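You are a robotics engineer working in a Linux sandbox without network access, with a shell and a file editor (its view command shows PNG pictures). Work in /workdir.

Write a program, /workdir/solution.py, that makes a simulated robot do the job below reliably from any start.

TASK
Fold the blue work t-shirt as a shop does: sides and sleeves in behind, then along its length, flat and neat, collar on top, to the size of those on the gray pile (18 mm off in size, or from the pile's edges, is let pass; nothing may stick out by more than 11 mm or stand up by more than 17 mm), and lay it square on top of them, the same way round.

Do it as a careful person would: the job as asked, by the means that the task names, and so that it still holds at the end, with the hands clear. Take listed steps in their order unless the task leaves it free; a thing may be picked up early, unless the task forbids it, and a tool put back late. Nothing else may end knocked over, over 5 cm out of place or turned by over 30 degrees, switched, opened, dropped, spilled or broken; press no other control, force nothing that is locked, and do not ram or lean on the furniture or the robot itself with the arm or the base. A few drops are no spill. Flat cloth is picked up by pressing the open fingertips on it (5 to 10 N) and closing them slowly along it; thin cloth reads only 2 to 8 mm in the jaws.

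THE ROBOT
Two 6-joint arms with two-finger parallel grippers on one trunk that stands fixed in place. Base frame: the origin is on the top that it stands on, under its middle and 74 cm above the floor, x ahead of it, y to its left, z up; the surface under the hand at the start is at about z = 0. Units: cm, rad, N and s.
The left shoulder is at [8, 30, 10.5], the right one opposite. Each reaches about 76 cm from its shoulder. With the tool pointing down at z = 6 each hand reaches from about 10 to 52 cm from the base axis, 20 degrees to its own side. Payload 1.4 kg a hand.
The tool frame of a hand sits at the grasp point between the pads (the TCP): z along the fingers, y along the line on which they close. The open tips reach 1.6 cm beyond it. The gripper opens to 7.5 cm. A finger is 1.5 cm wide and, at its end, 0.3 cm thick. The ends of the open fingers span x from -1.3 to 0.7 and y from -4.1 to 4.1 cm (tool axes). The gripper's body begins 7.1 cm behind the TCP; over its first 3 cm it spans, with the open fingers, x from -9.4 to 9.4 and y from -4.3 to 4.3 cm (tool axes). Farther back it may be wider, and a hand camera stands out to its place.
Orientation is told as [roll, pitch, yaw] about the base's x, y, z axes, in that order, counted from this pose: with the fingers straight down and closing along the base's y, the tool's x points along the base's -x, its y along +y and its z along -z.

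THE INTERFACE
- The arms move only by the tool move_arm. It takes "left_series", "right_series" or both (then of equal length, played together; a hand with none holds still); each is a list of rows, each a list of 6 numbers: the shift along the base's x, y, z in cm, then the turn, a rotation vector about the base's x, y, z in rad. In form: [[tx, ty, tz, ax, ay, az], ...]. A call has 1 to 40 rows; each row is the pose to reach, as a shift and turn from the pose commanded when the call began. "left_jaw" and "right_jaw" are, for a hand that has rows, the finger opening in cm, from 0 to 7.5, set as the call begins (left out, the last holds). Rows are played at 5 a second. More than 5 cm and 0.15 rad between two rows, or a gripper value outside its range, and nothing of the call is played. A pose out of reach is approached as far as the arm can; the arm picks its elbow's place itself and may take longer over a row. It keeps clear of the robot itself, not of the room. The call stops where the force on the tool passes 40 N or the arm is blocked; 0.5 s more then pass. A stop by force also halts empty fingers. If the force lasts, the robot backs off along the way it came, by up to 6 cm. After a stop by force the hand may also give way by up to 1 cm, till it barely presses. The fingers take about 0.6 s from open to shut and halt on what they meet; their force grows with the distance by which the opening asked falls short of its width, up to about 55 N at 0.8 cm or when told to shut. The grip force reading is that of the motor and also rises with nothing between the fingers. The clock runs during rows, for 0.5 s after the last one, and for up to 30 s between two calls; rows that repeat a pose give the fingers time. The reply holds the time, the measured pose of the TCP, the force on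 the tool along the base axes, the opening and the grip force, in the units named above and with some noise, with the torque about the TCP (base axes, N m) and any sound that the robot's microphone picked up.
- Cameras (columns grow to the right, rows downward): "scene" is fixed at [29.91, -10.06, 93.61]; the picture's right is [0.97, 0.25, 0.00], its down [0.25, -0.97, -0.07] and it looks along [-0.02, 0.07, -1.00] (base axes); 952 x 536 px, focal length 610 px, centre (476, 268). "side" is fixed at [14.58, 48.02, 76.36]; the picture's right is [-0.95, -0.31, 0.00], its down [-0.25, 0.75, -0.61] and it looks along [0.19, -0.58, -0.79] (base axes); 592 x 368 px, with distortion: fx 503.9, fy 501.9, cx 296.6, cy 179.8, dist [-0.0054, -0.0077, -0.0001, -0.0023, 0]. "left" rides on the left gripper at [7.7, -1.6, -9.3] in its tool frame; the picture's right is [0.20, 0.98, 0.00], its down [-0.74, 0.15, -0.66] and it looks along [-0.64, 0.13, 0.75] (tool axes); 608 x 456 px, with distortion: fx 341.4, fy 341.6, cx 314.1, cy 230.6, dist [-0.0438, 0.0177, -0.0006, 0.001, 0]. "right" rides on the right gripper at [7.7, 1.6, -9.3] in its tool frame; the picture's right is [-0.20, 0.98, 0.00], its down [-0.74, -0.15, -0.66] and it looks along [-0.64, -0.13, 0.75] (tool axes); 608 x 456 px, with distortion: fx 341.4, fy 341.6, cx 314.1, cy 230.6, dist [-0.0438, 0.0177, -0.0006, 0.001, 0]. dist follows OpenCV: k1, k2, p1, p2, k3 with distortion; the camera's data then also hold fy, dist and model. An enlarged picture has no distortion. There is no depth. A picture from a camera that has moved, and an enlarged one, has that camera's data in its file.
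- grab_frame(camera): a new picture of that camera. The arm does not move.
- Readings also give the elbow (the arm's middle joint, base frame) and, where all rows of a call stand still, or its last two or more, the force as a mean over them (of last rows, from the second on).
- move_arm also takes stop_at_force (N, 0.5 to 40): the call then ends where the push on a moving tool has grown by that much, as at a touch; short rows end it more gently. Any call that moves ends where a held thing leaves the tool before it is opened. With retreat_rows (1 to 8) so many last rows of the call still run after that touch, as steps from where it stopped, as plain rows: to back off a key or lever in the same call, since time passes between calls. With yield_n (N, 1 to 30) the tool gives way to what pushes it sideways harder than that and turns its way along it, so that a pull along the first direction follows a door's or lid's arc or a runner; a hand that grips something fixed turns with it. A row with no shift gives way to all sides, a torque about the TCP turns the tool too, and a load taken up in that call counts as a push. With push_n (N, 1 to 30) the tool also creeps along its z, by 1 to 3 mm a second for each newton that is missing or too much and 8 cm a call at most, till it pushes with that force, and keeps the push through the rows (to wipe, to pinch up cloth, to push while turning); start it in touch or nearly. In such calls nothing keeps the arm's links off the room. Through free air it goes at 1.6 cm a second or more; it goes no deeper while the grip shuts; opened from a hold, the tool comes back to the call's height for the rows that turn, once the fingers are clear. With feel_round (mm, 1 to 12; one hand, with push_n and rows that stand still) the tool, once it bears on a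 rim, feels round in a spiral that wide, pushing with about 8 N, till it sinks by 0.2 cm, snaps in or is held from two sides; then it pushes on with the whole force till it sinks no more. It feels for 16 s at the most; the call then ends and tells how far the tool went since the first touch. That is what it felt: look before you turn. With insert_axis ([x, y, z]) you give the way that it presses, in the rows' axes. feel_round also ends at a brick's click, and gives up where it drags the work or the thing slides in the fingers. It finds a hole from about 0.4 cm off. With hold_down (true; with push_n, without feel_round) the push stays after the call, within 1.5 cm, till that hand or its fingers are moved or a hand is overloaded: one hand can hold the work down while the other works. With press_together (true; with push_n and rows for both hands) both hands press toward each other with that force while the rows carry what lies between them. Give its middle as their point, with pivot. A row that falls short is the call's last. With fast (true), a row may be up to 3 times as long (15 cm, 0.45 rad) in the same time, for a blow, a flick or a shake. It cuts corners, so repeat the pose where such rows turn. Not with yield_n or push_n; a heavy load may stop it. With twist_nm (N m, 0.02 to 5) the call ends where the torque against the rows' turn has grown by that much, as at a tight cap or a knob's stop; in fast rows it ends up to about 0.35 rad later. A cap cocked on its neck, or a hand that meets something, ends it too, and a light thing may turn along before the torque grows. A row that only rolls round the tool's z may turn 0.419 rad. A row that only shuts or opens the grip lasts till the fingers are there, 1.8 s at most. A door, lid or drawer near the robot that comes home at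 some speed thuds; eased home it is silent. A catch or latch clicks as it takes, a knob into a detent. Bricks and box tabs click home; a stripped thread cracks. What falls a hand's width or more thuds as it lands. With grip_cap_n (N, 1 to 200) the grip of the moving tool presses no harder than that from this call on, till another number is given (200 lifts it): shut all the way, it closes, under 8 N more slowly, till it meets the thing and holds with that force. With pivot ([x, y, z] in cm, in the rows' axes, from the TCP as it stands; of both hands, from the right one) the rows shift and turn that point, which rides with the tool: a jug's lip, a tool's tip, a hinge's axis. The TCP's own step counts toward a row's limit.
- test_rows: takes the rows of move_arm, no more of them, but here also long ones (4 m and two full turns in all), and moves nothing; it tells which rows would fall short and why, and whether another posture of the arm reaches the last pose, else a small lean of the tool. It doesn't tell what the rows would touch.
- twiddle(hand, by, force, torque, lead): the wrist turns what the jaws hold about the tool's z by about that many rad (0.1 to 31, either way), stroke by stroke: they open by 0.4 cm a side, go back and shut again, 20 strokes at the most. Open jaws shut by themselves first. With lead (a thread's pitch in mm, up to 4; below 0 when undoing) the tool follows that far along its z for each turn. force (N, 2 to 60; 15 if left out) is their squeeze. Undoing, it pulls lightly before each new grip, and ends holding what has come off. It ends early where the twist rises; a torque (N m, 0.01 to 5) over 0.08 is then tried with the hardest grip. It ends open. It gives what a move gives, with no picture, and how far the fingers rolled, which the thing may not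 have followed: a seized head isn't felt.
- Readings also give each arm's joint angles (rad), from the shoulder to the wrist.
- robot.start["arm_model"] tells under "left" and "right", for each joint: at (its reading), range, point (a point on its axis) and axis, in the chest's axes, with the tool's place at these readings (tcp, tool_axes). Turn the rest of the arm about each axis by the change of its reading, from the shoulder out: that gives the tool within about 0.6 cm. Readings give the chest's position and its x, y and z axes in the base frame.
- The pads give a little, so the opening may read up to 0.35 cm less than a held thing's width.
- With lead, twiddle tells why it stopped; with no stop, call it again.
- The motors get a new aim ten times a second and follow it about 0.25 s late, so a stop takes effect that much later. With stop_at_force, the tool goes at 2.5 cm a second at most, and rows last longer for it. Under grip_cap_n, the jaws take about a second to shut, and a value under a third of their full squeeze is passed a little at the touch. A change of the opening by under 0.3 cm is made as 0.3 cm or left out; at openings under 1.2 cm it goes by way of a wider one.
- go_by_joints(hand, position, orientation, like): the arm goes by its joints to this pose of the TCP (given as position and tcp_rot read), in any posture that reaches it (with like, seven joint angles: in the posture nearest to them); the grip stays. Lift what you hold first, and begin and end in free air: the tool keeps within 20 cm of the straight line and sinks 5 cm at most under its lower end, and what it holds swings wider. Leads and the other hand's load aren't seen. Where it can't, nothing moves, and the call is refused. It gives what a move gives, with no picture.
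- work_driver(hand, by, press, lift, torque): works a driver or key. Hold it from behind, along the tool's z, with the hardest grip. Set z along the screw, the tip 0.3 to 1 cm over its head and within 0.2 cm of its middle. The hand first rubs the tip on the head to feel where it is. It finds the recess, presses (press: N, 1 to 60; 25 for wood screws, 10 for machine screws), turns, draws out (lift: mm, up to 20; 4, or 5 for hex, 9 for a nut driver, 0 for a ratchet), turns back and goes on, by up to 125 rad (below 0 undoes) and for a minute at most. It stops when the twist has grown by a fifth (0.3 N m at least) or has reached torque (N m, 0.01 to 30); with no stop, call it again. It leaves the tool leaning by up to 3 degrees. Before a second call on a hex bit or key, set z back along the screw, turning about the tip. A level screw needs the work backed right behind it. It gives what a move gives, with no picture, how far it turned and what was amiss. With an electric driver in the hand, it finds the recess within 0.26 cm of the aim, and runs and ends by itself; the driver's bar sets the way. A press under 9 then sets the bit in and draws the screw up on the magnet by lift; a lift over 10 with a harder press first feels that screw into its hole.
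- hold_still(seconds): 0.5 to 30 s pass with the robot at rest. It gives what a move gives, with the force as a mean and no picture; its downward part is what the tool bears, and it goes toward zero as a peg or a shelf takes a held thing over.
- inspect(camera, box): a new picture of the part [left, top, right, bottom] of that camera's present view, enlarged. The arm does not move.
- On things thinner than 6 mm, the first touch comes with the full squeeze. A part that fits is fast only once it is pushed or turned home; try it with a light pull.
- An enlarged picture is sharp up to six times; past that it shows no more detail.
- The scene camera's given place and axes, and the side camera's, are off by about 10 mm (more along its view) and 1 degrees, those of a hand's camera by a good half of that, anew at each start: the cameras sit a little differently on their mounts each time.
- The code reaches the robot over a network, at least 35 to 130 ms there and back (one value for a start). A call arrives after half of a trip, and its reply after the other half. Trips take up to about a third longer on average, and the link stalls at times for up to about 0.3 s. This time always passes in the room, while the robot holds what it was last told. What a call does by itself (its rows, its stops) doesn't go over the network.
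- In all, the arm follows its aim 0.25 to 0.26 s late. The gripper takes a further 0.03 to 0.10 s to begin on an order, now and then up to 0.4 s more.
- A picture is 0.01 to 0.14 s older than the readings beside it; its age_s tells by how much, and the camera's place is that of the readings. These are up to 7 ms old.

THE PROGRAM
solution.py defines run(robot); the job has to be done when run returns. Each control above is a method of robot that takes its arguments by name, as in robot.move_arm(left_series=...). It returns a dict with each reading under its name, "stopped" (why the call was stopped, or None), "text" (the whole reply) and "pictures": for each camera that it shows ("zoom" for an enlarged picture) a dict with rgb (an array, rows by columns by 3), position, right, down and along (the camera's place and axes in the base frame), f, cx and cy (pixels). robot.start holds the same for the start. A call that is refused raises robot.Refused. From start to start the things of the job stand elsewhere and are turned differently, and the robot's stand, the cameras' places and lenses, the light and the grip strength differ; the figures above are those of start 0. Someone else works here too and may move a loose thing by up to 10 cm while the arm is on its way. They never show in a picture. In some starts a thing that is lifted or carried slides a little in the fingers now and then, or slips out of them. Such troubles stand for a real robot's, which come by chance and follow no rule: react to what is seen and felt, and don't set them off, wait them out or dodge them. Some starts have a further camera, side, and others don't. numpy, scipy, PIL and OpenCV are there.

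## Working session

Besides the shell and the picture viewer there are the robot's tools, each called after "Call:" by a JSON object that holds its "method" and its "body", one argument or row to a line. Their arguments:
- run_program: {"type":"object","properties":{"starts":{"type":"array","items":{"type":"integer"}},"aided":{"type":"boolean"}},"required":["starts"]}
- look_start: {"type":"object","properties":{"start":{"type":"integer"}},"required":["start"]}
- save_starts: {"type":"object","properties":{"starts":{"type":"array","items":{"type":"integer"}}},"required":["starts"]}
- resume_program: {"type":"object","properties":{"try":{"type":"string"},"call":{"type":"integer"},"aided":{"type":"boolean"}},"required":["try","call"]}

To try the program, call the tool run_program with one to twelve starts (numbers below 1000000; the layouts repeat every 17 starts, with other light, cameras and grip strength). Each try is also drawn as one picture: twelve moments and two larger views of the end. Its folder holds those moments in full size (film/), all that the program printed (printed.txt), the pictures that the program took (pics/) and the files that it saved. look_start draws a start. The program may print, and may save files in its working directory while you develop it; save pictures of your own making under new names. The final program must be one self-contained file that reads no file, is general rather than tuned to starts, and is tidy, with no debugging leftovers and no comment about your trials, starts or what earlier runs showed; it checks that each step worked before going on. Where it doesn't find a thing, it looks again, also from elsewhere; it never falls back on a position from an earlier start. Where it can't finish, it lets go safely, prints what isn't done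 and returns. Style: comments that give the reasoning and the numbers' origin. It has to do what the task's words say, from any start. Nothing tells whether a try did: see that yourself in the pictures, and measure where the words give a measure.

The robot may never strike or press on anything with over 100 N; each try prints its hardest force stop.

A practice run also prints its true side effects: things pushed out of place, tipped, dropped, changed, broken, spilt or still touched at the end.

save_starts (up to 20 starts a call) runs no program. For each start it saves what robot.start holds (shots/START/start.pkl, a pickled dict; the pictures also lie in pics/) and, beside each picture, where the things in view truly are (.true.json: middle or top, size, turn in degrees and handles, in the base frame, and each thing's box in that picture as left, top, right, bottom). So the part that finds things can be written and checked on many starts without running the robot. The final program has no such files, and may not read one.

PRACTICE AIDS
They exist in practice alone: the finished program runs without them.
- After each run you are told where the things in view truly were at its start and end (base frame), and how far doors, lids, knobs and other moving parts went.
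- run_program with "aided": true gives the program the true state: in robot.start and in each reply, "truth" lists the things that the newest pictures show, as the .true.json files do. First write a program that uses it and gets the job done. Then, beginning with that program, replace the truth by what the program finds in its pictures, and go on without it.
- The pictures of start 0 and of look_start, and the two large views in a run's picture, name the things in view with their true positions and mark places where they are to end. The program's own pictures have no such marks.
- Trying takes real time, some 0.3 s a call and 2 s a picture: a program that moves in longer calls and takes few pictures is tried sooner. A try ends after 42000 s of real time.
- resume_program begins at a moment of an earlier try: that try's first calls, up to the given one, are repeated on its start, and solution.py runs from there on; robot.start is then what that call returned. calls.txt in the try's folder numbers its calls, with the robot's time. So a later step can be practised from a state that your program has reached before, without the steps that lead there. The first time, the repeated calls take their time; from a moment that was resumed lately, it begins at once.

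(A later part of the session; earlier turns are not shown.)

```bash
cd /workdir; cat src/5_job.py
```

```text
# ---------------------------------------------------------------- finding things

def over(pose, points, z, yaw, tilt=0.0):
    """States for both hands, from places and yaws in the pose's own axes."""
    states = np.zeros((2, 6))
    states[:, :2], states[:, 2] = to_base(pose, points), z
    states[:, 3], states[:, 4] = pose[2] + np.asarray(yaw), tilt
    return states


def left_only(state):
    return np.array([state, PARKED[0, RIGHT]])


def observe(arms, find, what):
    """What find() makes of the scene with the hands out of the way, and that view."""
    for place in PARKED:
        arms.travel(arms.reachable(place))
        view = arms.look("scene")
        found = find(view)
        if found is not None:
            return found, view
    raise GiveUp(what + " is not to be seen")


def survey(arms):
    """Calibrate cameras and hands on the spread shirt."""
    # Each hand's camera looks at its end of the shirt twice, turned by 35 degrees in between,
    # which tells the error of its mount from that of the wrist.
    stops = [([[38, 4], [8, 5]], rad([-115, -65])), ([[42, 0], [10, 0]], rad([-150, -30]))]
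    for _ in range(3):
        shirt, view = observe(arms, find_spread_shirt, "the spread blue shirt")
        if abs(wrap(shirt[2] - np.pi / 2)) > rad(45):
            raise GiveUp("the shirt doesn't lie with its hem to the left hand and its collar to the right")
        views = [view]
        for points, yaws in stops:
            arms.travel(arms.reachable(over(shirt, points, 13, yaws)), **jaws(BOTH, 0))
            views += [arms.look(camera) for camera in ("left", "right", "scene")]
        _, mounts, slack, share = calibrate(views, shirt)
        log("cal", share, np.degrees(slack[:, :3]).ravel(), slack[:, 3:].ravel())
        if share > 0.7:
            arms.learn(mounts, slack)
            return
    raise GiveUp("the cameras don't agree on where the shirt lies")


def above(arms, pose):
    """The left hand's place for a picture of a whole folded shirt from 36 cm, past its shut fingers."""
    away = pose[:2] - FEET[LEFT]
    place = FEET[LEFT] + max(np.linalg.norm(away) - 9, 27) * unit(heading(away))
    return arms.reachable(left_only(np.r_[place, 26, heading(away) + rad(100), rad(-28), rad(-23)]))


def locate_pile(arms, expected=None):
    """The pile's pose in the scene picture.  If too little of it shows there, the left camera seeks it."""
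    arms.travel(arms.reachable(PARKED[1]), **jaws([LEFT], 0))
    scene = arms.look("scene")
    pile = find_pile(scene)
    if pile is None and expected is not None:
        pile = pile_near(scene, expected)
    for place in ([42, 40, 0], [45, 20, 0], [38, 55, 0], [30, 35, 0]):
        if pile is None:
            arms.travel(above(arms, np.array(place)))
            rough = find_pile(arms.look("left"))
            pile = None if rough is None else pile_near(scene, rough)
            log("SEEK", rough, pile)
    if pile is None:
        raise GiveUp("the gray pile is not to be seen")
    log("pile", pile)
    return pile


def approach(arms, hands, find, what, plan, opening, floor):
    """Find the cloth, plan on it and bring the hands over their grips; anew if it has been moved."""
    for _ in range(4):
        found, before = observe(arms, find, what)
        legs = plan(found)
        arms.travel(arms.at_height(hands, floor + 3, legs[0][0]), **jaws(hands, opening))
        hull = cv2.convexHull(blue_outline(before, floor).astype(np.float32))[:, 0]
        now = blue_outline(arms.look("scene"), floor)
        now = now[before.clear(before.sights_to(now, floor))]
        if np.sum(outside(hull, now) > 1.0) < 10:
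            return found, legs
        log("MOVED")
    raise GiveUp(what + " doesn't stay in its place")


def plan_legs(arms, legs, level=False):
    """Settle the legs of one hold together.

    The first row stands for the pinch and the last 3 cm down to it; there both fingers must be level.
    """
    rows = np.concatenate([legs[0][:1] + [0, 0, 3, 0, 0, 0]] + [leg[1:] for leg in legs])
    stiffness = np.tile([3, 1e4, 0.6] if level else [3, 0.3, 0.6], (len(rows), 2, 1))
    stiffness[0] = [10, 1e4, 3]
    rows = settle(rows, stiffness, arms.slack)
    ends = np.cumsum([0] + [len(leg) - 1 for leg in legs])
    return [rows[a:b + 1] for a, b in zip(ends, ends[1:])]


def plan_slide(arms, hands, z, poses, places, yaws):
    rows = [over(pose, places, z, yaws) for a, b in zip(poses, poses[1:]) for pose in np.linspace(a, b, 6)]
    return plan_legs(arms, [paced([row if hands == BOTH else left_only(row[LEFT]) for row in rows], 2.0, 0.07)], True)


def slide(arms, hands, z, rows, force):
    """Slide cloth over the table under spread fingertips, which start just above it.

    Cloth grips cloth better than it grips the table, so all layers go along.
    """
    arms.press(hands, z, force)
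    here = arms.where()
    for hand in hands:
        give = np.linalg.norm(rows[:, hand, :2] - FEET[hand], axis=1)
        rows[:, hand, 2] = here[hand, 2] - force * give / 225
    arms.play(rows)
    snap(arms, "scene")
    arms.play(arms.steer([arms.at_height(hands, z + 4)], 2.2))


# ---------------------------------------------------------------- the sides

FAR, NEAR = -1, 1    # the sign of each side in the shirt's own axes


def with_sides_in(sides):
    """The shirt's outline with those sides folded away."""
    across = np.clip(SHIRT[:, 1], -10 if FAR in sides else -99, 10 if NEAR in sides else 99)
    return np.c_[SHIRT[:, 0], across]


def plan_side(arms, shirt, side, inset):
    """Lift the line of the fold until the side hangs, carry it inward, and lay it back outward.

    The hanging side meets the table on the inner side of the line, so it ends up behind the front.
    """
    half = np.array([V['half'][0], V['half'][1 if side == FAR else 2]]) - inset
    grips = np.c_[[44.15, 3.35], side * half]
    # Each row: inward and up at the hem, inward and up at the shoulder, degrees of tilt.  The heights
    # are what hangs from each hand: 8 cm of side at the hem, 18 cm of sleeve at the shoulder.
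    path = np.array([[0, 0.4, 0, 0.4, 0], [1, 3.5, 1.5, 6, 0], [3, 6.5, 5, 12, 0], [6, 8.7, 10, 16.5, 6],
                     [10.2, 9.2, 15, 17.3, 15], [9.2, 5.7, 14, 15.5, 21], [5, 4.5, 7, 12, 30],
                     [1.5, 3.2, 2, 7, 30], [-1.5, 2, -1.5, 2.8, 30], [-3, 1.5, -3, 1.5, 30]])
    path[3:6, 2:4] += (10.35 - (V['half'][1] + V['half'][2]) / 2) * np.array([[0, .8], [.6, .8], [.6, .6]])
    path[3:7, :2] += (9.6 - V['half'][0]) * np.array([[0, 1], [1, 1], [1, .9], [.6, .5]])
    if side == FAR:    # a hem that lies near the robot is drawn farther out, to leave room for the hand
        path[5:, 0] -= np.clip(31 - to_base(shirt, [48, 0])[0], 0, 10) * np.array([0.1, 0.35, 0.65, 0.9, 1])
    # The cameras point away from each other, unless the right wrist can't roll that far.
    roll = wrap(shirt[2] - heading(to_base(shirt, grips[RIGHT] + [0, 3]) - FEET[RIGHT]))
    yaws = np.array([-np.pi, -np.pi if roll > rad(118) else 0])
    way, span = [], np.linalg.norm(grips[LEFT] - grips[RIGHT])
    for row in path:
        points = grips - np.outer(row[[0, 2]], [0, side])
        points[LEFT, 0] -= span - np.sqrt(span ** 2 - np.sum((row[:2] - row[2:4]) ** 2))
        way.append(over(shirt, points, row[[1, 3]], yaws, -side * np.cos(yaws) * rad(row[4])))
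    return plan_legs(arms, [paced(way[:5], 2.1), paced(way[4:], 2.1)])


def fold_side(arms, side, done):
    before, after = with_sides_in(done), with_sides_in(done + [side])
    for inset in (0, 1):
        _, (up, down) = approach(arms, BOTH, lambda view: find_spread_shirt(view, before), "the blue shirt",
                                 lambda shirt: plan_side(arms, shirt, side, inset), 4, SHIRT_Z)
        arms.pinch(BOTH, 4, SHIRT_Z, 8.5, EMPTY)
        arms.carry([], down if arms.carry(BOTH, up) else up[::-1])    # if a hand has lost it, it is laid back
        arms.let_go(3.5)
        shirt, view = observe(arms, lambda view: find_spread_shirt(view, after, 0.5), "the blue shirt")
        across = to_own(shirt, blue_outline(view, SHIRT_Z))[:, 1]
        edge = max(np.sort(folded * across)[-4] for folded in done + [side])
        log("side", side, shirt, edge)
        if edge < 12.5:
            return
    raise GiveUp("a side or sleeve still shows")


# ---------------------------------------------------------------- strip and pile side by side
# A folded shirt that hangs from one hand falls open, and only the left hand reaches the pile.  So
# the pile is fetched to where both hands reach it, the last fold is laid on it, and it is put back.

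STRIP_Z = 0.6
LAG = 0.8    # by which the soft joints leave a slid thing short


def find_strip(view):
    return find_folded(view, STRIP_Z, 0.1)


def turn_strip(arms, home):
    """Turn the strip to point away from the robot, before the right arm and clear of the pile."""
    goal = np.array([V['S'][0], min(V['S'][1], home[1] - 35), rad(V['S'][2])])

    def plan(strip):    # the collar passes outside the right arm's foot
        pose = strip[0]
        halfway = [max(goal[0], 33), (pose[1] + goal[1]) / 2, (pose[2] + goal[2]) / 2]
        return plan_slide(arms, BOTH, STRIP_Z, [pose, halfway, goal], [[12, 0], [-10, 0]], rad([-90, 10]))

    _, (rows,) = approach(arms, BOTH, lambda view: find_folded(view, STRIP_Z, np.pi / 2), "the narrowed shirt",
                          plan, 7.5, STRIP_Z)
    slide(arms, BOTH, STRIP_Z, rows, 6)


def beside(strip, home):
    """The pile's place for the last fold: 2.5 cm left of the strip, as straight below home as the hands reach."""
    pose, (left, _, _), _ = strip
    angle = rad(V['ph'])
    place = np.array([np.clip(home[0] + (home[1] - 11) * np.tan((angle + home[2]) / 2), *V['px']), 0, angle])
    rim = to_own(pose, to_base(place, FOLDED))
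    return place + [0, np.max(np.polyval(left, rim[:, 0]) + 2.5 - rim[:, 1]) / np.cos(pose[2]), 0]


def arc(start, end):
    """Poses on the even turn from start to end and on by the lag; and where to lead the pile for it.

    Friction acts on the pile as on a ring of 8.8 cm radius.  So it turns about a pivot at distance
    r when it is led by the point at 8.8 ** 2 / r on the other side of its middle.
    """
    turn, chord = wrap(end[2] - start[2]) + 1e-6, end[:2] - start[:2]
    length = np.linalg.norm(chord) + 1e-6
    shares = np.linspace(0, 1 + LAG / max(length, 2), 7)
    places = length * np.sin(shares * turn / 2) / np.sin(turn / 2) * unit(heading(chord) + (shares - 1) * turn / 2).T
    lead = np.clip(8.8 ** 2 * turn / length, -6, 6) * unit(heading(chord) - start[2] - (turn + np.pi) / 2)
    return start + np.c_[places.T, shares * turn], lead


def slide_pile(arms, pile, goal):
    """Slide the pile under the left hand's fingertips.  False if it no longer lies where it was seen."""
    poses, lead = arc(pile, goal)
    (rows,) = plan_slide(arms, [LEFT], PILE_Z, poses, lead, 0)
    arms.travel(arms.at_height([LEFT], PILE_Z + 4, rows[0]), **jaws([LEFT], 7.5))
    misses = [np.linalg.norm(to_own(pile, gear) - PILE_GEAR) for gear, _ in arms.look("left").gears(PILE_Z)]
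    log("gears", misses)
    if 3.5 < min(misses, default=0) < 14:
        return False
    slide(arms, [LEFT], PILE_Z, rows, 8)
    return True


def fetch_pile(arms, places):
    """Bring the pile beside the strip.  places holds its home, and gets each later pose added."""
    for _ in range(4):
        strip, view = observe(arms, find_strip, "the narrowed shirt")
        goal = beside(strip, places[0])
        if len(places) > 1:
            seen = find_pile(view)
            places[-1] = locate_pile(arms, places[-1]) if seen is None else seen
            miss = places[-1] - goal
            log("BESIDE", goal, miss * [1, 1, 57.3], "strip", strip[0])
            if abs(miss[0]) < 2.5 and -1.3 < miss[1] < 2.5 and abs(miss[2]) < rad(12):
                return
        if slide_pile(arms, places[-1], goal):
            places.append(goal)
        else:
            places[-1] = locate_pile(arms)
    raise GiveUp("the pile doesn't come within reach of both hands")


# ---------------------------------------------------------------- the length

def across_strip(pose, across, path):
    """States for both hands; each row of the path is forward, up, apart, and degrees of tilt and lean."""
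    return [over(pose, np.c_[[on, on], across + [apart, -apart]], z, rad([-90, 90]), rad([tilt, -tilt]))
            + [0, 0, 0, 0, 0, rad(lean)] for on, z, apart, tilt, lean in path]


def grips_across(strip):
    left, right, _ = strip[1]
    return np.array([left[1] - V['inset'], right[1] + V['inset']])


def plan_lift(arms, strip):
    """Lift the strip by its middle until both halves hang free, above the height of the pile."""
    path = V['up']
    way = across_strip(shifted(strip[0], [V['at'], 0]), grips_across(strip), path)
    return plan_legs(arms, [paced(way, 2.8, 0.12)])


def plan_lay(arms, strip, pile):
    """Let the hanging ends meet the pile's back edge, and lay both halves forward from there."""
    path = V['down']
    rows = paced([arms.aim, *across_strip(shifted(pile, V['bias']), grips_across(strip), path)], V['v2'], 0.12)
    stiffness = np.tile([3, 0.3, 0.6], (len(rows), 2, 1))
    stiffness[0], stiffness[-4:] = 1e4, 3
    return settle(rows, stiffness, arms.slack)


def fold_length(arms, places):
    """Fold the strip in half, onto the pile."""
    for _ in range(3):
        strip, (up,) = approach(arms, BOTH, find_strip, "the narrowed shirt",
                                lambda strip: plan_lift(arms, strip), 6, STRIP_Z)
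        log("strip", strip[0], 2 * strip[2], strip[1])
        if strip[2] < 21:
            break
        arms.pinch(BOTH, 6, 0.5, 8, 0.3)
        held = arms.carry(BOTH, up)
        if held:
            # The hands hide part of the pile now, so this look only tells whether it has been moved.
            seen = pile_near(arms.look("scene"), places[-1])
            log("AGAIN", None if seen is None else (seen - places[-1]) * [1, 1, 57.3])
            if seen is not None and np.linalg.norm(seen[:2] - places[-1][:2]) > 1.2:
                places.append(seen)
            rows = plan_lay(arms, strip, places[-1])
            if V.get('split'):
                k = np.linalg.norm((rows[:, :, :2].mean(1) - to_base(places[-1], [V['split'], 0])), axis=1).argmin()
                arms.carry([], rows[:k + 1]); snap(arms, "scene", "side", "left", "right"); rows = rows[k:]
            arms.carry([], rows)
            snap(arms, "scene", "side", "left", "right")
        else:
            arms.carry([], up[::-1])
        arms.let_go(4)
        if held:
            return
    raise GiveUp("the shirt slips from the fingers")


def left_over(pose, x, y, z, yaw):
    return left_only(over(pose, [x, y], z, yaw)[LEFT])


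def pat(arms, pile):
    """Press the fold flat, where the pinches have left it standing."""
    for x, y, yaw, force in V['pats']:
        arms.travel(settle([left_over(pile, x, y, 10, rad(yaw))], [3, 1e4, 0.3], arms.slack)[0], 10, **jaws([LEFT], 7.5))
        arms.press([LEFT], 5.2, force)
        arms.play(arms.steer([arms.at_height([LEFT], 10)], 2.5))
        snap(arms, "scene")


def outline_on(view, pile):
    """The outline of the shirt on the pile, in the pile's axes; None unless it shows all round."""
    points = to_own(pile, folded_outline(view, pile))
    return as_polygon(points) if len(np.unique(np.floor(heading(points) / rad(20)))) >= 16 else None


def edges_off(outline):
    """By how much the shirt's back, right, front and left edges stand out beyond the pile's."""
    return np.r_[-outline.min(0), outline.max(0)] - np.tile(HALF_SIZE, 2)


# ---------------------------------------------------------------- the pile's way home

def next_stop(pile, home):
    """The end of the next push.  Pushed on its right side, the pile can only go to its own left.

    A long way is made of two arcs that join smoothly.  The last arc can't mend both place and
    heading, so it goes by the place while that is far and by the heading when it is near.
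    """
    chord = home[:2] - pile[:2]
    length, veer, turn = np.linalg.norm(chord), wrap(heading(chord) - np.pi / 2 - pile[2]), wrap(home[2] - pile[2])
    if length > 20:
        length, turn = length / 2 / np.cos(turn / 4), 2 * veer - turn / 2
    else:
        turn += np.clip((2 * veer - turn) * length ** 2 / (length ** 2 + 12 ** 2), -0.25, 0.25)
        length *= np.cos(veer - turn / 2)
    return np.r_[pile[:2] + length * unit(pile[2] + (np.pi + turn) / 2), pile[2] + turn], length


def push_pile(arms, pile, goal):
    """Push the pile by its right side, with both fingers just above the table and leaning away from it."""
    poses, lead = arc(pile, goal)

    def outside_of(pose, gap, z):
        state = left_over(pose, 0.6 * lead[0] - 0.5, -HALF_SIZE[1] - 0.5 - gap, z, -np.pi / 2)
        return state + [[0, 0, 0, 0, 0, rad(-15)], [0] * 6]

    way = [outside_of(pile, 2.8, 2), outside_of(pile, 2.3, 0.9), *(outside_of(pose, 0, 0.9) for pose in poses),
           outside_of(poses[-1], 2, 1.5), outside_of(poses[-1], 2.8, 6)]
    (rows,) = plan_legs(arms, [paced(way, 1.7)], True)
    arms.travel(rows[0], 12, **jaws([LEFT], 7.5))
    arms.carry([], rows)


def put_back(arms, pile, home, outline):
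    """Push the pile home; the outline of the shirt on top, if there is one, tells where it has got to."""
    def find(view, expected):
        return pile_near(view, expected) if outline is None else find_shape(view, outline, expected)

    for _ in range(4):
        goal, length = next_stop(pile, home)
        if length < 2:
            break
        push_pile(arms, pile, goal)
        arms.travel(arms.reachable(PARKED[1]), 13, **jaws([LEFT], 0))
        pile = find(arms.look("scene"), goal)
        if pile is None:
            arms.travel(above(arms, goal), 13)
            pile = find(arms.look("left"), goal)
        if pile is None:
            return False
        log("BACK", goal, to_own(goal, pile[:2]), np.degrees(pile[2] - goal[2]), "home", to_own(home, pile[:2]), np.degrees(pile[2] - home[2]))
    return np.linalg.norm(pile[:2] - home[:2]) < 5 and abs(wrap(pile[2] - home[2])) < rad(30)


# ---------------------------------------------------------------- the job

def fold_onto_pile(arms):
    places, outline = [locate_pile(arms)], None
    turn_strip(arms, places[0])
    try:
        STAGE[:] = ['q', 0]
        fetch_pile(arms, places)
        STAGE[:] = ['g', 0]
        fold_length(arms, places)
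        STAGE[:] = ['e', 0]
        arms.travel(arms.at_height(BOTH, 12), 12)
        snap(arms, "scene")
        pat(arms, places[-1])
        outline, _ = observe(arms, lambda view: outline_on(view, places[-1]), "the shirt on the pile")
        log("JUDGE", edges_off(outline))
        snap(arms, "side")
    finally:
        STAGE[:] = ['f', 0]
        if V.get('back') and len(places) > 1 and not put_back(arms, places[-1], places[0], outline):
            raise GiveUp("the pile isn't seen to be back in its place")
    if abs(edges_off(outline)).max() > 1.8:
        raise GiveUp("an edge of the shirt is %.1f cm off the pile's" % abs(edges_off(outline)).max())


def run(robot):
    arms = Arms(robot)
    to_do = ["folding the sides in", "folding the shirt along its length", "laying it square on the pile"]
    try:
        survey(arms)
        fold_side(arms, FAR, [])
        fold_side(arms, NEAR, [FAR])
        to_do.pop(0)
        fold_onto_pile(arms)
        print("Done: the folded shirt lies on the pile.")
    except (GiveUp, robot.Refused) as reason:
        print("Not done: %s (%s)." % (", ".join(to_do), reason))
    try:
        arms.set_jaws(BOTH, 5)
        arms.travel(arms.reachable(PARKED[1]), 14)
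    except (GiveUp, robot.Refused) as reason:
        print("The hands are open but not parked (%s)." % reason)
```

```bash
cd /workdir; cat dev/debug.py dev/mk2.py; cat dev/ev.py dev/own.py dev/crop2.py dev/strip.py dev/side.py; ls runs | tail -15
```

```text
# ================================================================ practice hooks
import json, time, sys, traceback
np.set_printoptions(suppress=True, precision=2, linewidth=220)
V = dict(DEFAULT)
STAGE = ['s', 0]; T0 = time.time(); CALLS = [0]; LASTPILE = {}
def log(*a):
    with open('log.txt', 'a') as f: print(*a, file=f)
def snap(arms, *cams):
    for c in cams:
        try: arms.robot.grab_frame(camera=c)
        except arms.robot.Refused: pass
class Spy:
    def __init__(s, r): s.r = r; s.start = s.last = r.start; s.Refused = r.Refused; s.arms = None; s.moved = True
    def move_arm(s, **a):
        o = s.last = s.r.move_arm(**a); CALLS[0] += 1; s.moved = True; return o
    def grab_frame(s, camera):
        if camera == 'side' and 'side' not in s.start['pictures'] and not RESUME: raise s.Refused('none')
        o = s.r.grab_frame(camera=camera); CALLS[0] += 1; p = o['pictures'][camera]
        STAGE[1] += s.moved; s.moved = False; tag = '%s%02d' % tuple(STAGE)
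        cv2.imwrite(f'{tag}_{camera}.jpg', p['rgb'][..., ::-1], [1, 95])
        json.dump({**{k: np.asarray(v).tolist() for k, v in p.items() if k != 'rgb'}, 'truth': o.get('truth'), 'mounts': s.arms.mounts.tolist(), 'slack': s.arms.slack.tolist(),
                   'read': {k: np.asarray(v).tolist() for k, v in s.last.items() if k.startswith(('left', 'right'))}}, open(f'{tag}_{camera}.json', 'w'))
        for t in o.get('truth') or []:
            if 'blue' in t['name'] and camera == 'scene': log('  TRUTH', tag, CALLS[0], json.dumps({k: v for k, v in t.items() if k not in ('box', 'name')}))
            if 'gray' in t['name'] and LASTPILE.get(t['centre'][2] > 2) != (t['centre'], t['yaw']):
                LASTPILE[t['centre'][2] > 2] = (t['centre'], t['yaw']); log('  PILE', tag, t['centre'], t['yaw'] - 90)
        return {k: v for k, v in o.items() if k != 'truth'}
_play = Arms.play
def play(self, rows, **kw):
    self.robot.arms = self; m = margins(np.asarray(rows), self.slack); want = np.array(rows[-1]); ok = _play(self, rows, **kw); o = self.last
    who = '<'.join(f.name for f in traceback.extract_stack()[-2:-5:-1])
    log(f"[{CALLS[0]}] {STAGE[0]} {who} n={len(rows)-1} t={o['t']:.1f} real={time.time()-T0:.0f}", '' if m.min() > 0 else f"!! margin {m.min():.2f} at {np.unravel_index(m.argmin(), m.shape)[0]}:{m.min(0).argmin()}")
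    for h, x in enumerate(self.where()):
        if np.ptp(np.asarray(rows)[:, h], axis=0).max() > .05 or HANDS[h] + '_jaw' in kw:
            log('    ', HANDS[h], x[:3], np.degrees(x[3:]).round(), 'err', (x - want[h])[:3], 'F', o[HANDS[h] + '_ft_force'], 'w', o[HANDS[h] + '_gripper_width'])
    extra = [l for l in o['text'].split('\n') if not l.startswith(('left_', 'right_', 't:', 'chest', 'stops so far', 'left joints', 'right joints'))]; extra = [l.replace(' hand out of reach, approached as far as the arm can', '') for l in extra]
    if extra and extra != ['']: log('     !! TEXT', extra)
    return ok
Arms.play = play
def staged(name, letter):
    f = globals()[name]
    def g(*a, **k):
        l = letter(*a) if callable(letter) else letter
        if l != STAGE[0]: STAGE[:] = [l, 0]
        return f(*a, **k)
    globals()[name] = g
staged('fold_side', lambda arms, side, *a: 'a' if side == FAR else 'b'); staged('fold_onto_pile', 'c')
_run = run
RESUME = {}
def run(robot):
    spy = Spy(robot)
    if robot.start['t'] > 0.01:
        RESUME.update(RES[min(RES, key=lambda k: abs(k - float(robot.start['pictures']['scene']['position'][0])))]); V.update(RESUME['V']); log(V)
        arms = spy.arms = Arms(spy); arms.learn(np.array(RESUME['mounts']), np.array(RESUME['slack']))
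        aim = min((arms.reachable(p) for p in PARKED), key=lambda p: abs(p - arms.aim).max()); arms.aim = aim
        arms.sent = [command(h, aim[h], arms.slack[h]) for h in BOTH]; pile = np.array(RESUME['pile'])
        try: exec(RESUME['code'])
        except GiveUp as e: print('GiveUp', e)
        STAGE[:] = ['z', 0]; snap(arms, 'scene', 'side'); return
    V.update(VAR.get(round(float(robot.start['pictures']['scene']['position'][0]), 2), {})); log(V)
    try: _run(spy)
    except Exception: log('!! CRASH', traceback.format_exc()); raise
    STAGE[:] = ['z', 0]; snap(spy.arms, 'scene', 'side')
import sys,json,glob,pickle,re,numpy as np
def mk(default,var={},res={}):
    V={};R={}
    for s,d in var.items():
        k=round(float(pickle.load(open(f'/workdir/shots/{s}/start.pkl','rb'))['pictures']['scene']['position'][0]),2); assert k not in V; V[k]=d
    for run,(code,d) in res.items():
        j=json.load(open(sorted(glob.glob(f'/workdir/runs/{run}/[gpd]0*_scene.json'))[0])); m=re.search(r'PILE \w+ \[([-\d.]+), ([-\d.]+), 3.\d\] ([-\d.]+)',open(f'/workdir/runs/{run}/log.txt').read())
        R[j['position'][0]]=dict(mounts=j['mounts'],slack=j['slack'],pile=[float(m[1]),float(m[2]),float(m[3])*np.pi/180],code=code,V=d)
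    open('/workdir/solution.py','w').write(''.join(open(f).read() for f in sorted(glob.glob('/workdir/src/*.py')))+f'\nDEFAULT={default!r}\nVAR={V!r}\nRES={R!r}\n'+open('/workdir/dev/debug.py').read())
    print(list(var),list(res))
# ev.py RUN [tag] : blue against the true pile
import re,sys,glob,json,numpy as np
np.set_printoptions(suppress=True,precision=1,linewidth=220,sign=' ',floatmode='fixed')
def frame(a): return np.array([[np.cos(a),np.sin(a)],[-np.sin(a),np.cos(a)]])
def states(run):
    up=lo=None;out={};last=None
    for l in open(run+'/log.txt'):
        m=re.match(r'  TRUTH (\w+) \d+ (.*)',l)
        if m: last=m[1]; out[last]=[json.loads(m[2]),up,lo]
        m=re.match(r'  PILE (\w+) (\[.*\]) (.*)',l)
        if m:
            c=json.loads(m[2]); p=np.r_[c[:2],np.radians(float(m[3]))]
            if c[2]>2: up=p
            else: lo=p
            if m[1]==last: out[last][1:]=up,lo
    return out
if __name__=='__main__':
  for run in sorted(glob.glob(f'/workdir/runs/{sys.argv[1]}_start*'),key=lambda r:int(r.split('start')[1])):
    S=states(run)
    for tag in S:
        if not re.match(sys.argv[2] if len(sys.argv)>2 else 'z01',tag): continue
        t,up,lo=S[tag]; F=frame(up[2]); C=(np.array(t['corners'])[:,:2]-up[:2])@F.T; O=(np.array(t['own_corners'])[:2,:2]-up[:2])@F.T; n=(np.array(t['neck'][:2])-up[:2])@F.T
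        C=C[np.lexsort((-np.sign(C[:,1]),np.sign(C[:,0])))]; M=np.sign(C); L=C-C.mean(0); a=np.degrees(np.arctan2((M[:,0]*L[:,1]-M[:,1]*L[:,0]).sum(),(M*L).sum()))
        h=[s for s in S.values() if s[1] is not None and s[2] is not None][0]
        print('%3s'%run.split('start')[1],tag,'sh',C[0],C[1],'fold',C[2],C[3],'neck',n,'hem',O[:,0],'c',(np.array(t['centre'][:2])-up[:2])@F.T,'a %4.1f'%a,'top',t['top_z'],'| home %.1f %.1f %3.0f'%(np.linalg.norm(up[:2]-h[1][:2]),np.linalg.norm(lo[:2]-h[2][:2]),np.degrees(up[2]-h[1][2])),'lo',(lo[:2]-up[:2])@F.T,'%.0f'%np.degrees(lo[2]-up[2]))
# own.py RUN tagregex : own corners in the pile's frame
import sys,re,glob; sys.path.insert(0,'/workdir/dev'); from ev import *
for run in sorted(glob.glob(f'/workdir/runs/{sys.argv[1]}_start*'),key=lambda r:int(r.split('start')[1])):
    S=states(run)
    for tag,(t,up,lo) in S.items():
        if not re.match(sys.argv[2],tag): continue
        F=frame(up[2]); P=np.array(t['own_corners']+[t['neck']]); P[:,:2]=(P[:,:2]-up[:2])@F.T
        print('%3s'%run.split('start')[1],tag,'hem',P[0],P[1],'sleeve',P[2],P[3],'neck',P[4],'top',t['top_z'])
# crop2.py out cols RUN:n,n:tag,tag  - rectified in the true pile's frame, with its box
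exec(open('/workdir/dev/off.py').read())
sys.path.insert(0,'/workdir/dev'); from ev import states
def crop(run,tag,cam='scene',h=15,s=14):
    v=view2(run,tag,cam); S=states('/workdir/runs/'+run)
    if v is None: return np.zeros((2*h*s,2*h*s,3),np.uint8)
    k=max([t for t in S if t[0]==tag[0] and t<=tag] or [list(S)[-1]]); t,up,lo=S[k]; g=np.arange(-h,h,1/s); X,Y=np.meshgrid(-g,-g,indexing='ij'); P=to_base(up,np.stack([X,Y],-1))
    q=pix(v,P.reshape(-1,2),5.5).reshape(len(g),len(g),2).astype(np.float32); im=cv2.remap((255*(v.rgb[...,::-1]/255.)**.6).astype(np.uint8),q[...,0],q[...,1],cv2.INTER_CUBIC)
    cv2.rectangle(im,(int((h-10.75)*s),int((h-12.2)*s)),(int((h+10.75)*s),int((h+12.2)*s)),(0,255,0),1)
    cv2.putText(im,f'{run} {tag} {t["top_z"]}',(3,14),0,.5,(0,0,255),1); return im
if __name__=='__main__':
    sheet([crop(f'{r}_start{n}',*t.split('_')) for a in sys.argv[3:] for r,ns,ts in [a.split(':')] for n in ns.split(',') for t in ts.split(',')],int(sys.argv[2]),min(420,1800//int(sys.argv[2])),sys.argv[1])
# strip.py out cols RUN:n,n:tag,tag - rectified along the strip
exec(open('/workdir/dev/off.py').read())
def crop(run,tag,s=9):
    v=view2(run,tag,'scene'); t=tblue(v.truth); n=np.array(t['neck'][:2]); c=np.array(t['centre'][:2]); r=find_folded(v,.6,heading(c-n)); pose=r[0]
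    X,Y=np.meshgrid(-np.arange(-28,28,1/s),-np.arange(-16,16,1/s),indexing='ij'); P=to_base(pose,np.stack([X,Y],-1))
    q=pix(v,P.reshape(-1,2),.6).reshape(*X.shape,2).astype(np.float32); im=cv2.remap((255*(v.rgb[...,::-1]/255.)**.55).astype(np.uint8),q[...,0],q[...,1],cv2.INTER_CUBIC)
    for o in np.array(t['own_corners']): x,y=to_own(pose,o[:2]); cv2.circle(im,(int((16-y)*s),int((28-x)*s)),3,(0,0,255),-1)
    cv2.putText(im,f'{run[4:]} {tag} {t["top_z"]} {np.degrees(pose[2]):.0f} {2*r[2]:.1f}',(3,14),0,.5,(0,0,255),1); return im
sheet([crop(f'{r}_start{n}',t) for a in sys.argv[3:] for r,ns,ts in [a.split(':')] for n in ns.split(',') for t in ts.split(',')],int(sys.argv[2]),min(288,1800//int(sys.argv[2])),sys.argv[1])
# side.py out cols RUN:n,n:tag_cam  - enlarged part round the blue shirt
exec(open('/workdir/dev/off.py').read())
def crop(run,tag,cam):
    v=view2(run,tag,cam)
    if v is None or not [t for t in v.truth if 'blue' in t['name']]: return None
    t=tblue(v.truth); c=np.array(t['centre']); q=pix(v,[c[:2]],c[2])[0]; r=17*v.lens[0,0]/np.linalg.norm(v.place-c)
    M=np.array([[300/r,0,300-q[0]*300/r],[0,300/r,260-q[1]*300/r]]); im=cv2.warpAffine((255*(v.rgb[...,::-1]/255.)**.55).astype(np.uint8),M,(600,520),flags=cv2.INTER_CUBIC)
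    cv2.putText(im,f'{run} {tag} {t["top_z"]} cam {v.place.round()}',(3,14),0,.5,(0,0,255),1); return im
ims=[crop(f'{r}_start{n}',*t.split('_')) for a in sys.argv[3:] for r,ns,ts in [a.split(':')] for n in ns.split(',') for t in ts.split(',')]
sheet([i for i in ims if i is not None],int(sys.argv[2]),min(600,1800//int(sys.argv[2])),sys.argv[1])
027_start33
027_start5
027_start6
028_start0
028_start1
028_start10
028_start14
028_start15
028_start16
028_start2
028_start3
028_start4
028_start5
028_start6
028_start8
```

```bash
cd /workdir; ls runs/028_start0; cat runs/028_start0/printed.txt | head -30; python3 dev/ev.py 028; timeout 200 python3 dev/crop2.py /tmp/a.png 4 028:0,1,2,3,4,5,6,8,10,14,15,16:e03; grep TRUTH runs/028_start0/log.txt | tail -2
```

```text
a01_scene.jpg
a01_scene.json
a02_scene.jpg
a02_scene.json
a03_scene.jpg
a03_scene.json
b01_scene.jpg
b01_scene.json
b02_scene.jpg
b02_scene.json
b03_scene.jpg
b03_scene.json
c01_scene.jpg
c01_scene.json
c02_scene.jpg
c02_scene.json
c03_scene.jpg
c03_scene.json
c04_scene.jpg
c04_scene.json
calls.txt
e01_scene.jpg
e01_scene.json
e01_side.jpg
e01_side.json
e02_scene.jpg
e02_scene.json
e03_scene.jpg
e03_scene.json
e04_scene.jpg
e04_scene.json
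e05_scene.jpg
e05_scene.json
e06_scene.jpg
e06_scene.json
e07_scene.jpg
e07_scene.json
e07_side.jpg
e07_side.json
f01_scene.jpg
f01_scene.json
f02_scene.jpg
f02_scene.json
f03_left.jpg
f03_left.json
film
film.png
g01_scene.jpg
g01_scene.json
g02_scene.jpg
g02_scene.json
g03_scene.jpg
g03_scene.json
g04_left.jpg
g04_left.json
g04_right.jpg
g04_right.json
g04_scene.jpg
g04_scene.json
g04_side.jpg
g04_side.json
g05_left.jpg
g05_left.json
g05_right.jpg
g05_right.json
g05_scene.jpg
g05_scene.json
g05_side.jpg
g05_side.json
log.txt
pics
printed.txt
q01_scene.jpg
q01_scene.json
q02_left.jpg
q02_left.json
q03_scene.jpg
q03_scene.json
q04_scene.jpg
q04_scene.json
s01_scene.jpg
s01_scene.json
s02_left.jpg
s02_left.json
s02_right.jpg
s02_right.json
s02_scene.jpg
s02_scene.json
s03_left.jpg
s03_left.json
s03_right.jpg
s03_right.json
s03_scene.jpg
s03_scene.json
solution.py
z01_scene.jpg
z01_scene.json
z01_side.jpg
z01_side.json
Done: the folded shirt lies on the pile.
  0 z01 sh [-9.3 12.4] [-11.7  -9.9] fold [ 10.7   8.0] [ 10.5 -10.5] neck [-11.9  -0.5] hem [-12.2  -9.4] c [ 0.0 -0.4] a -5.3 top 7.6 | home 0.5 0.5   3 lo [-1.0  0.4] -3
  1 z01 sh [-10.6  11.1] [-11.2  -9.6] fold [ 10.6   8.6] [10.7 -9.3] neck [-11.7   1.7] hem [-11.4  -9.6] c [-0.0  0.8] a -1.9 top 7.7 | home 0.1 0.6   3 lo [-1.1 -0.4] -3
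  2 z01 sh [-10.9   9.9] [-10.6 -12.4] fold [ 11.3   8.3] [11.2 -7.7] neck [-12.1  -0.3] hem [-11.1  -9.5] c [-0.3 -0.9] a  2.3 top 8.2 | home 1.0 1.0   1 lo [-1.4 -0.8] -3
  3 z01 sh [-9.2 11.3] [-9.6 -9.3] fold [ 11.9   8.0] [11.9 -9.3] neck [-9.6  3.0] hem [ -6.8 -10.6] c [ 1.1  0.3] a -2.7 top 8.5 | home 0.9 1.4 -12 lo [-0.6 -0.8] -3
  4 z01 sh [-11.0  10.1] [ -9.5 -11.2] fold [ 11.3   8.4] [11.4 -8.5] neck [-11.3  -1.0] hem [ -9.8 -10.9] c [ 0.5 -0.4] a  1.9 top 7.7 | home 1.6 1.6   0 lo [-1.0  0.4] -3
  5 z01 sh [-10.8  10.0] [-10.3 -11.2] fold [ 10.5   8.8] [11.9 -7.9] neck [-11.6  -0.1] hem [ -9.1 -10.4] c [ 0.2  0.2] a  2.7 top 7.8 | home 1.6 1.0   5 lo [-1.3 -0.1] 0
  6 z01 sh [-10.4  11.2] [-10.6 -10.4] fold [ 11.9   7.3] [10.9 -9.6] neck [-11.6   0.7] hem [-10.3  -8.8] c [ 0.5 -0.6] a -3.1 top 8.1 | home 0.5 0.6  -5 lo [-0.7 -0.8] -2
  8 z01 sh [-9.8 10.9] [-10.5 -11.3] fold [ 11.8   8.0] [11.6 -9.6] neck [-11.6  -1.2] hem [-11.4  -8.1] c [ 0.5 -0.4] a -1.4 top 8.1 | home 1.1 1.0   3 lo [-0.9 -0.3] -2
 10 z01 sh [-10.0  10.1] [-11.1  -8.7] fold [ 12.4   8.9] [12.5 -8.9] neck [-10.5  -1.1] hem [-11.6  -8.5] c [ 1.3 -0.0] a -1.6 top 8.0 | home 0.4 0.6   0 lo [-0.8 -0.5] -3
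 14 z01 sh [-9.3 12.1] [ -9.6 -11.6] fold [ 11.8   7.5] [11.8 -9.7] neck [-11.9  -2.4] hem [-9.5 -6.3] c [ 0.3 -0.6] a -2.1 top 8.1 | home 0.9 0.8   2 lo [-1.0  0.1] -2
 15 z01 sh [-10.4  11.1] [-11.6 -10.7] fold [ 11.5   8.2] [11.3 -8.6] neck [-11.9  -0.6] hem [-11.8 -10.1] c [-0.3 -0.1] a -1.6 top 7.3 | home 1.5 1.6   3 lo [-0.9 -0.0] -3
 16 z01 sh [-9.3 12.5] [-11.2  -9.5] fold [ 12.0   8.8] [10.4 -8.7] neck [-11.7   0.6] hem [-12.7  -9.8] c [ 0.1  0.7] a -4.5 top 7.6 | home 1.2 1.2   5 lo [-0.9 -0.3] -2
  TRUTH f02 118 {"centre": [44.4, 37.0, 5.5], "corners": [[56.0, 44.0, 6.4], [36.7, 50.8, 5.4], [31.6, 29.0, 5.4], [53.5, 25.7, 6.8]], "top_z": 7.6, "own_corners": [[31.8, 35.0, 4.6], [36.2, 48.0, 4.7], [37.2, 37.1, 4.6], [40.2, 41.0, 4.9]], "lies_open": 0.29, "neck": [32.5, 38.4, 4.5]}
  TRUTH z01 123 {"centre": [44.4, 37.0, 5.5], "corners": [[56.0, 44.0, 6.4], [36.7, 50.8, 5.4], [31.6, 29.0, 5.4], [53.5, 25.7, 6.8]], "top_z": 7.6, "own_corners": [[31.8, 35.0, 4.6], [36.2, 48.0, 4.7], [37.2, 37.1, 4.6], [40.2, 41.0, 4.9]], "lies_open": 0.29, "neck": [32.5, 38.4, 4.5]}
```

View /tmp/a.png

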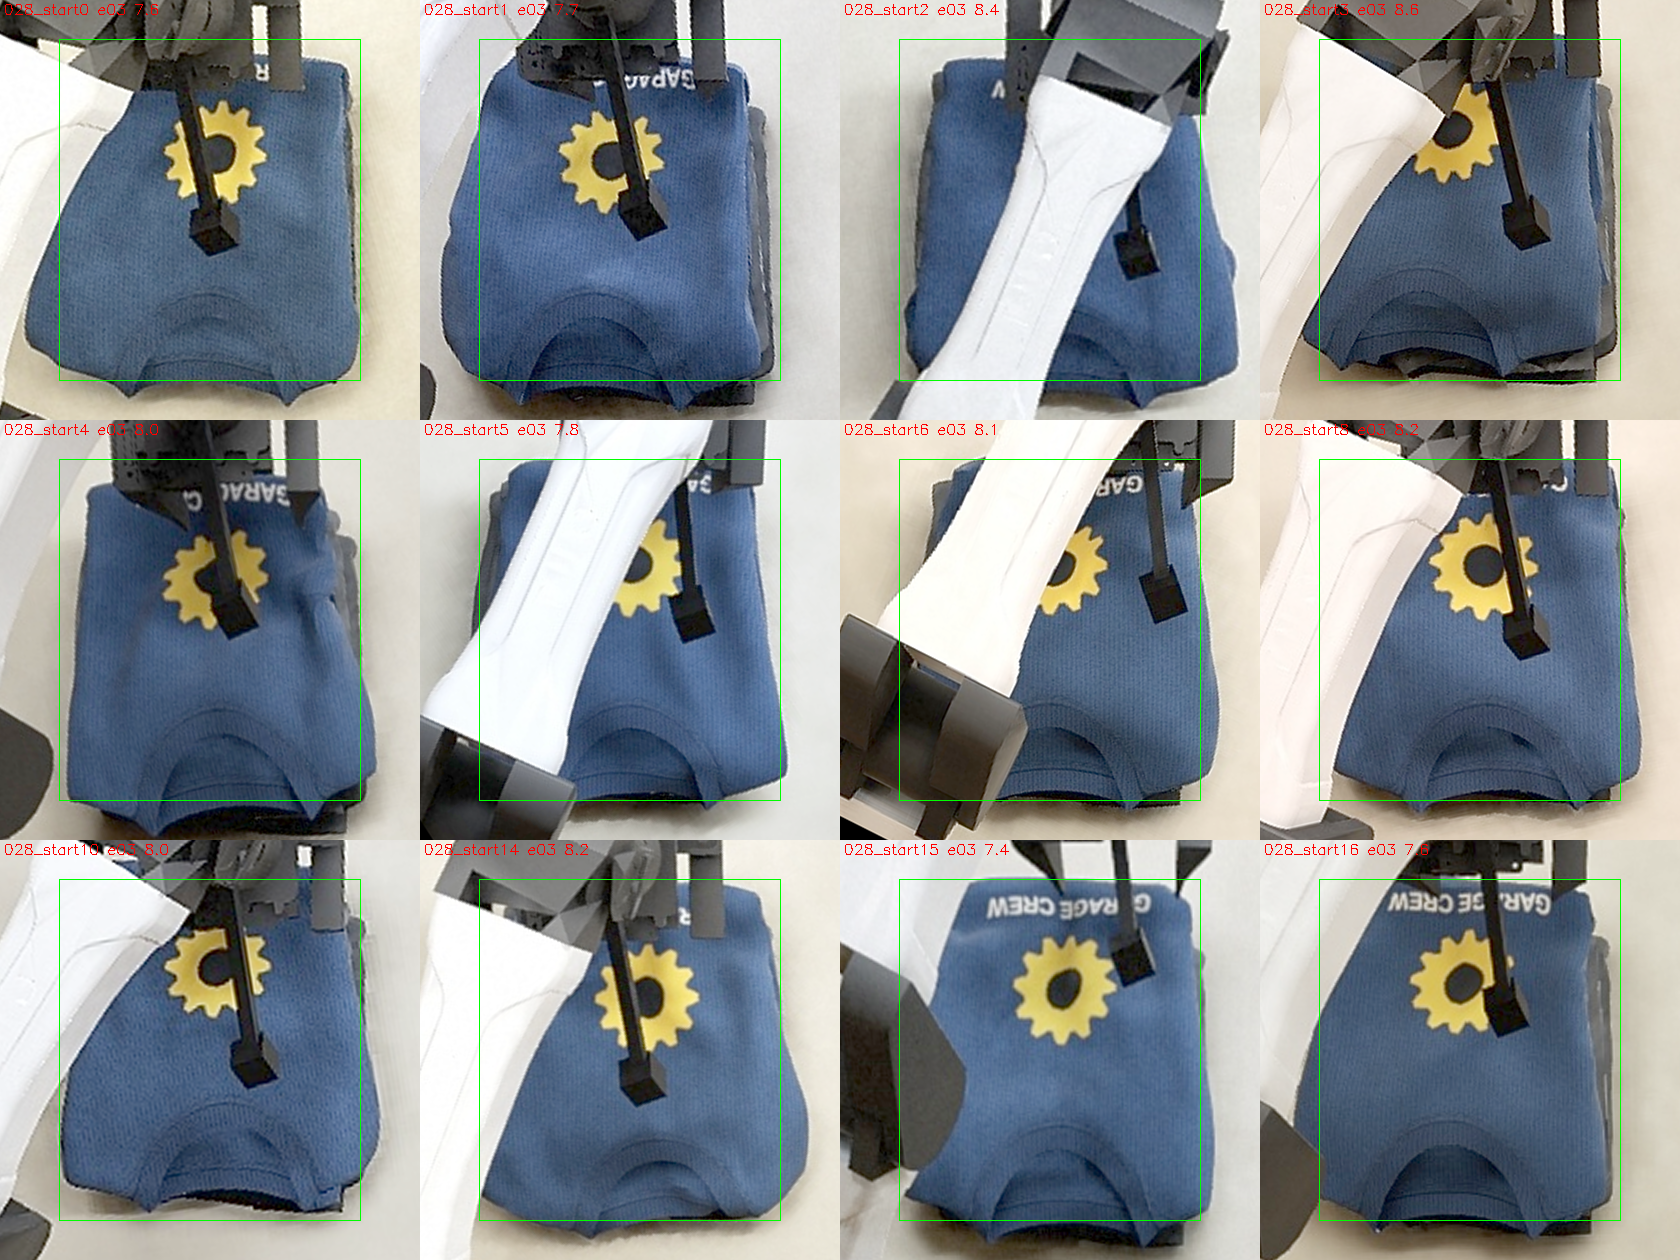

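```bash
cd /workdir; timeout 200 python3 dev/strip.py /tmp/a.png 6 028:0,2,3,10,14,15:b03 028:0,2,3,10,14,15:g01; cat dev/off.py | head -40; grep -A3 "c slide\|c press\|c go<press" runs/028_start3/log.txt | head -40
```

```text
# offline harness for the perception in src/
import sys,json,glob,os,time,re,pickle
exec(''.join(open(f).read() for f in sorted(glob.glob('/workdir/src/[123]_*.py'))))
np.set_printoptions(suppress=True,precision=2,linewidth=200)
def truth0(n): return sum([json.load(open(f))['things'] for f in sorted(glob.glob(f'/workdir/shots/{n}/pics/000_*.true.json'))],[])
def tblue(T): return [t for t in T if 'blue' in t['name']][0]
def tshirt(T):
    c=np.array(tblue(T)['own_corners'])[:,:2]; f=heading(c[0]-c[1])+np.pi/2; return np.r_[(c[0]+c[1])/2-48.15*unit(f),f]
def tpile(T):
    t=[t for t in T if 'gray' in t['name'] and t['centre'][2]>2]; return np.r_[t[0]['centre'][:2],rad(t[0]['yaw']-90)] if t else None
def mkview(p,o,cam):
    tips=[];tools=[];balls=[]
    for i,h in enumerate(HANDS):
        M=Rotation.from_euler('xyz',o[h+'_tcp_rot']); R=M.as_matrix()@DOWN; tip=np.array(o[h+'_position'])+TIP*R[:,2]; tips.append(tip); tools.append(R)
        balls.append(arm_shape(i,np.r_[tip,M.as_euler('ZXY')*[1,1,-1]],np.zeros(5))[1])
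    if cam=='scene': v=View(p,balls)
    else: i=HANDS.index(cam); v=View(p,balls,i,tips[i],tools[i],o[cam+'_gripper_width'])
    v.truth=p.get('truth') or []; v.rgb=p['rgb']; v.tips=tips; return v
def view(run,tag,cam,cal=None):
    f=f'/workdir/runs/{run}/{tag}_{cam}'
    if not os.path.exists(f+'.json'): return None
    p=json.load(open(f+'.json')); p['rgb']=cv2.imread(f+'.jpg')[...,::-1]; v=mkview(p,p['read'],cam)
    if cal is not None: v.correct(cal[1],cal[2])
    return v
def view0(n):
    o=pickle.load(open(f'/workdir/shots/{n}/start.pkl','rb')); return mkview(o['pictures']['scene'],o,'scene')
def diff(a,b): return None if a is None or b is None else np.r_[to_own(b,a[:2]),np.degrees(wrap(a[2]-b[2]))]
def pix(v,P,z):
    s=v.sights_to(np.asarray(P,float).reshape(-1,2),z); s=np.c_[np.clip(s[:,:2],-1.5,1.5),np.ones(len(s))]
    return cv2.projectPoints(s,np.zeros(3),np.zeros(3),v.lens,v.distortion)[0][:,0] if len(s) else np.zeros((0,2))
def canvas(v): return np.ascontiguousarray((255*(v.rgb[...,::-1]/255.)**.7).astype(np.uint8))
def dots(im,v,P,z,c,r=1):
    for q in pix(v,P,z): cv2.circle(im,(int(round(q[0])),int(round(q[1]))),r,c,-1)
def poly(im,v,P,z,c):
    P=np.asarray(P,float); P=np.vstack([np.linspace(a,b,6) for a,b in zip(P,np.roll(P,-1,0))]); cv2.polylines(im,[np.round(pix(v,P,z)*4).astype(np.int32)],True,c,1,cv2.LINE_AA,2)
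def sheet(ims,cols,w,out='/tmp/m.png'):
    ims=[cv2.resize(i,(w,int(i.shape[0]*w/i.shape[1])),interpolation=cv2.INTER_AREA) for i in ims]; h=max(i.shape[0] for i in ims); ims=[np.pad(i,((0,h-i.shape[0]),(0,0),(0,0))) for i in ims]
    while len(ims)%cols: ims.append(0*ims[0])
    cv2.imwrite(out,np.vstack([np.hstack(ims[i:i+cols]) for i in range(0,len(ims),cols)]))
def view2(d,tag,cam):
[43] c go<press<slide n=3 t=78.6 real=485 
     left [ 33.1  -18.02   0.66] [-4. -1. 37.] err [ 0.22 -0.31  0.76] F [-1.9, 2.4, 2.4] w 7.49
     right [ 35.91 -39.49   0.57] [105.  -0.  -3.] err [0.16 0.03 0.67] F [-0.1, -0.3, 5.0] w 7.49
[44] c go<press<slide n=1 t=79.5 real=501 
     left [ 33.2  -18.05   0.63] [-4. -2. 38.] err [ 0.32 -0.34  1.44] F [1.5, -4.0, 4.7] w 7.49
     right [ 35.85 -39.6    0.49] [104.  -0.  -3.] err [ 0.1  -0.08  0.76] F [-0.3, -0.5, 5.5] w 7.49
[45] c slide<turn_strip<fold_onto_pile n=25 t=85.1 real=624 
     left [ 47.89 -13.45   0.18] [-83.  -0.  41.] err [-0.3  -0.68  1.15] F [-5.1, 3.3, 0.7] w 7.49
     right [ 26.07 -14.61   0.6 ] [13. -1. -0.] err [-0.14 -0.68  0.8 ] F [-2.0, -4.8, 5.4] w 7.49
  TRUTH c04 46 {"centre": [34.0, -14.3, 0.7], "corners": [[60.4, -19.7, 0.4], [55.0, -1.2, 1.2], [12.5, -7.9, 2.0], [15.5, -26.1, 0.8]], "top_z": 2.9, "own_corners": [[58.9, -12.0, 0.2], [57.4, -6.9, 0.2], [21.3, -19.3, 0.8], [19.3, -9.1, 0.1]], "lies_open": 0.45, "neck": [13.1, -15.9, 0.2]}
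[47] c slide<turn_strip<fold_onto_pile n=4 t=86.7 real=650 
     left [ 48.23 -12.9    4.2 ] [-82.   3.  41.] err [ 0.05 -0.12 -0.4 ] F [5.7, -5.0, 0.9] w 7.49
     right [ 26.17 -14.19   4.3 ] [13. -0. -0.] err [-0.04 -0.27 -0.3 ] F [-1.0, -1.3, -1.3] w 7.49
[48] q travel<observe<fetch_pile n=21 t=91.7 real=653 
```

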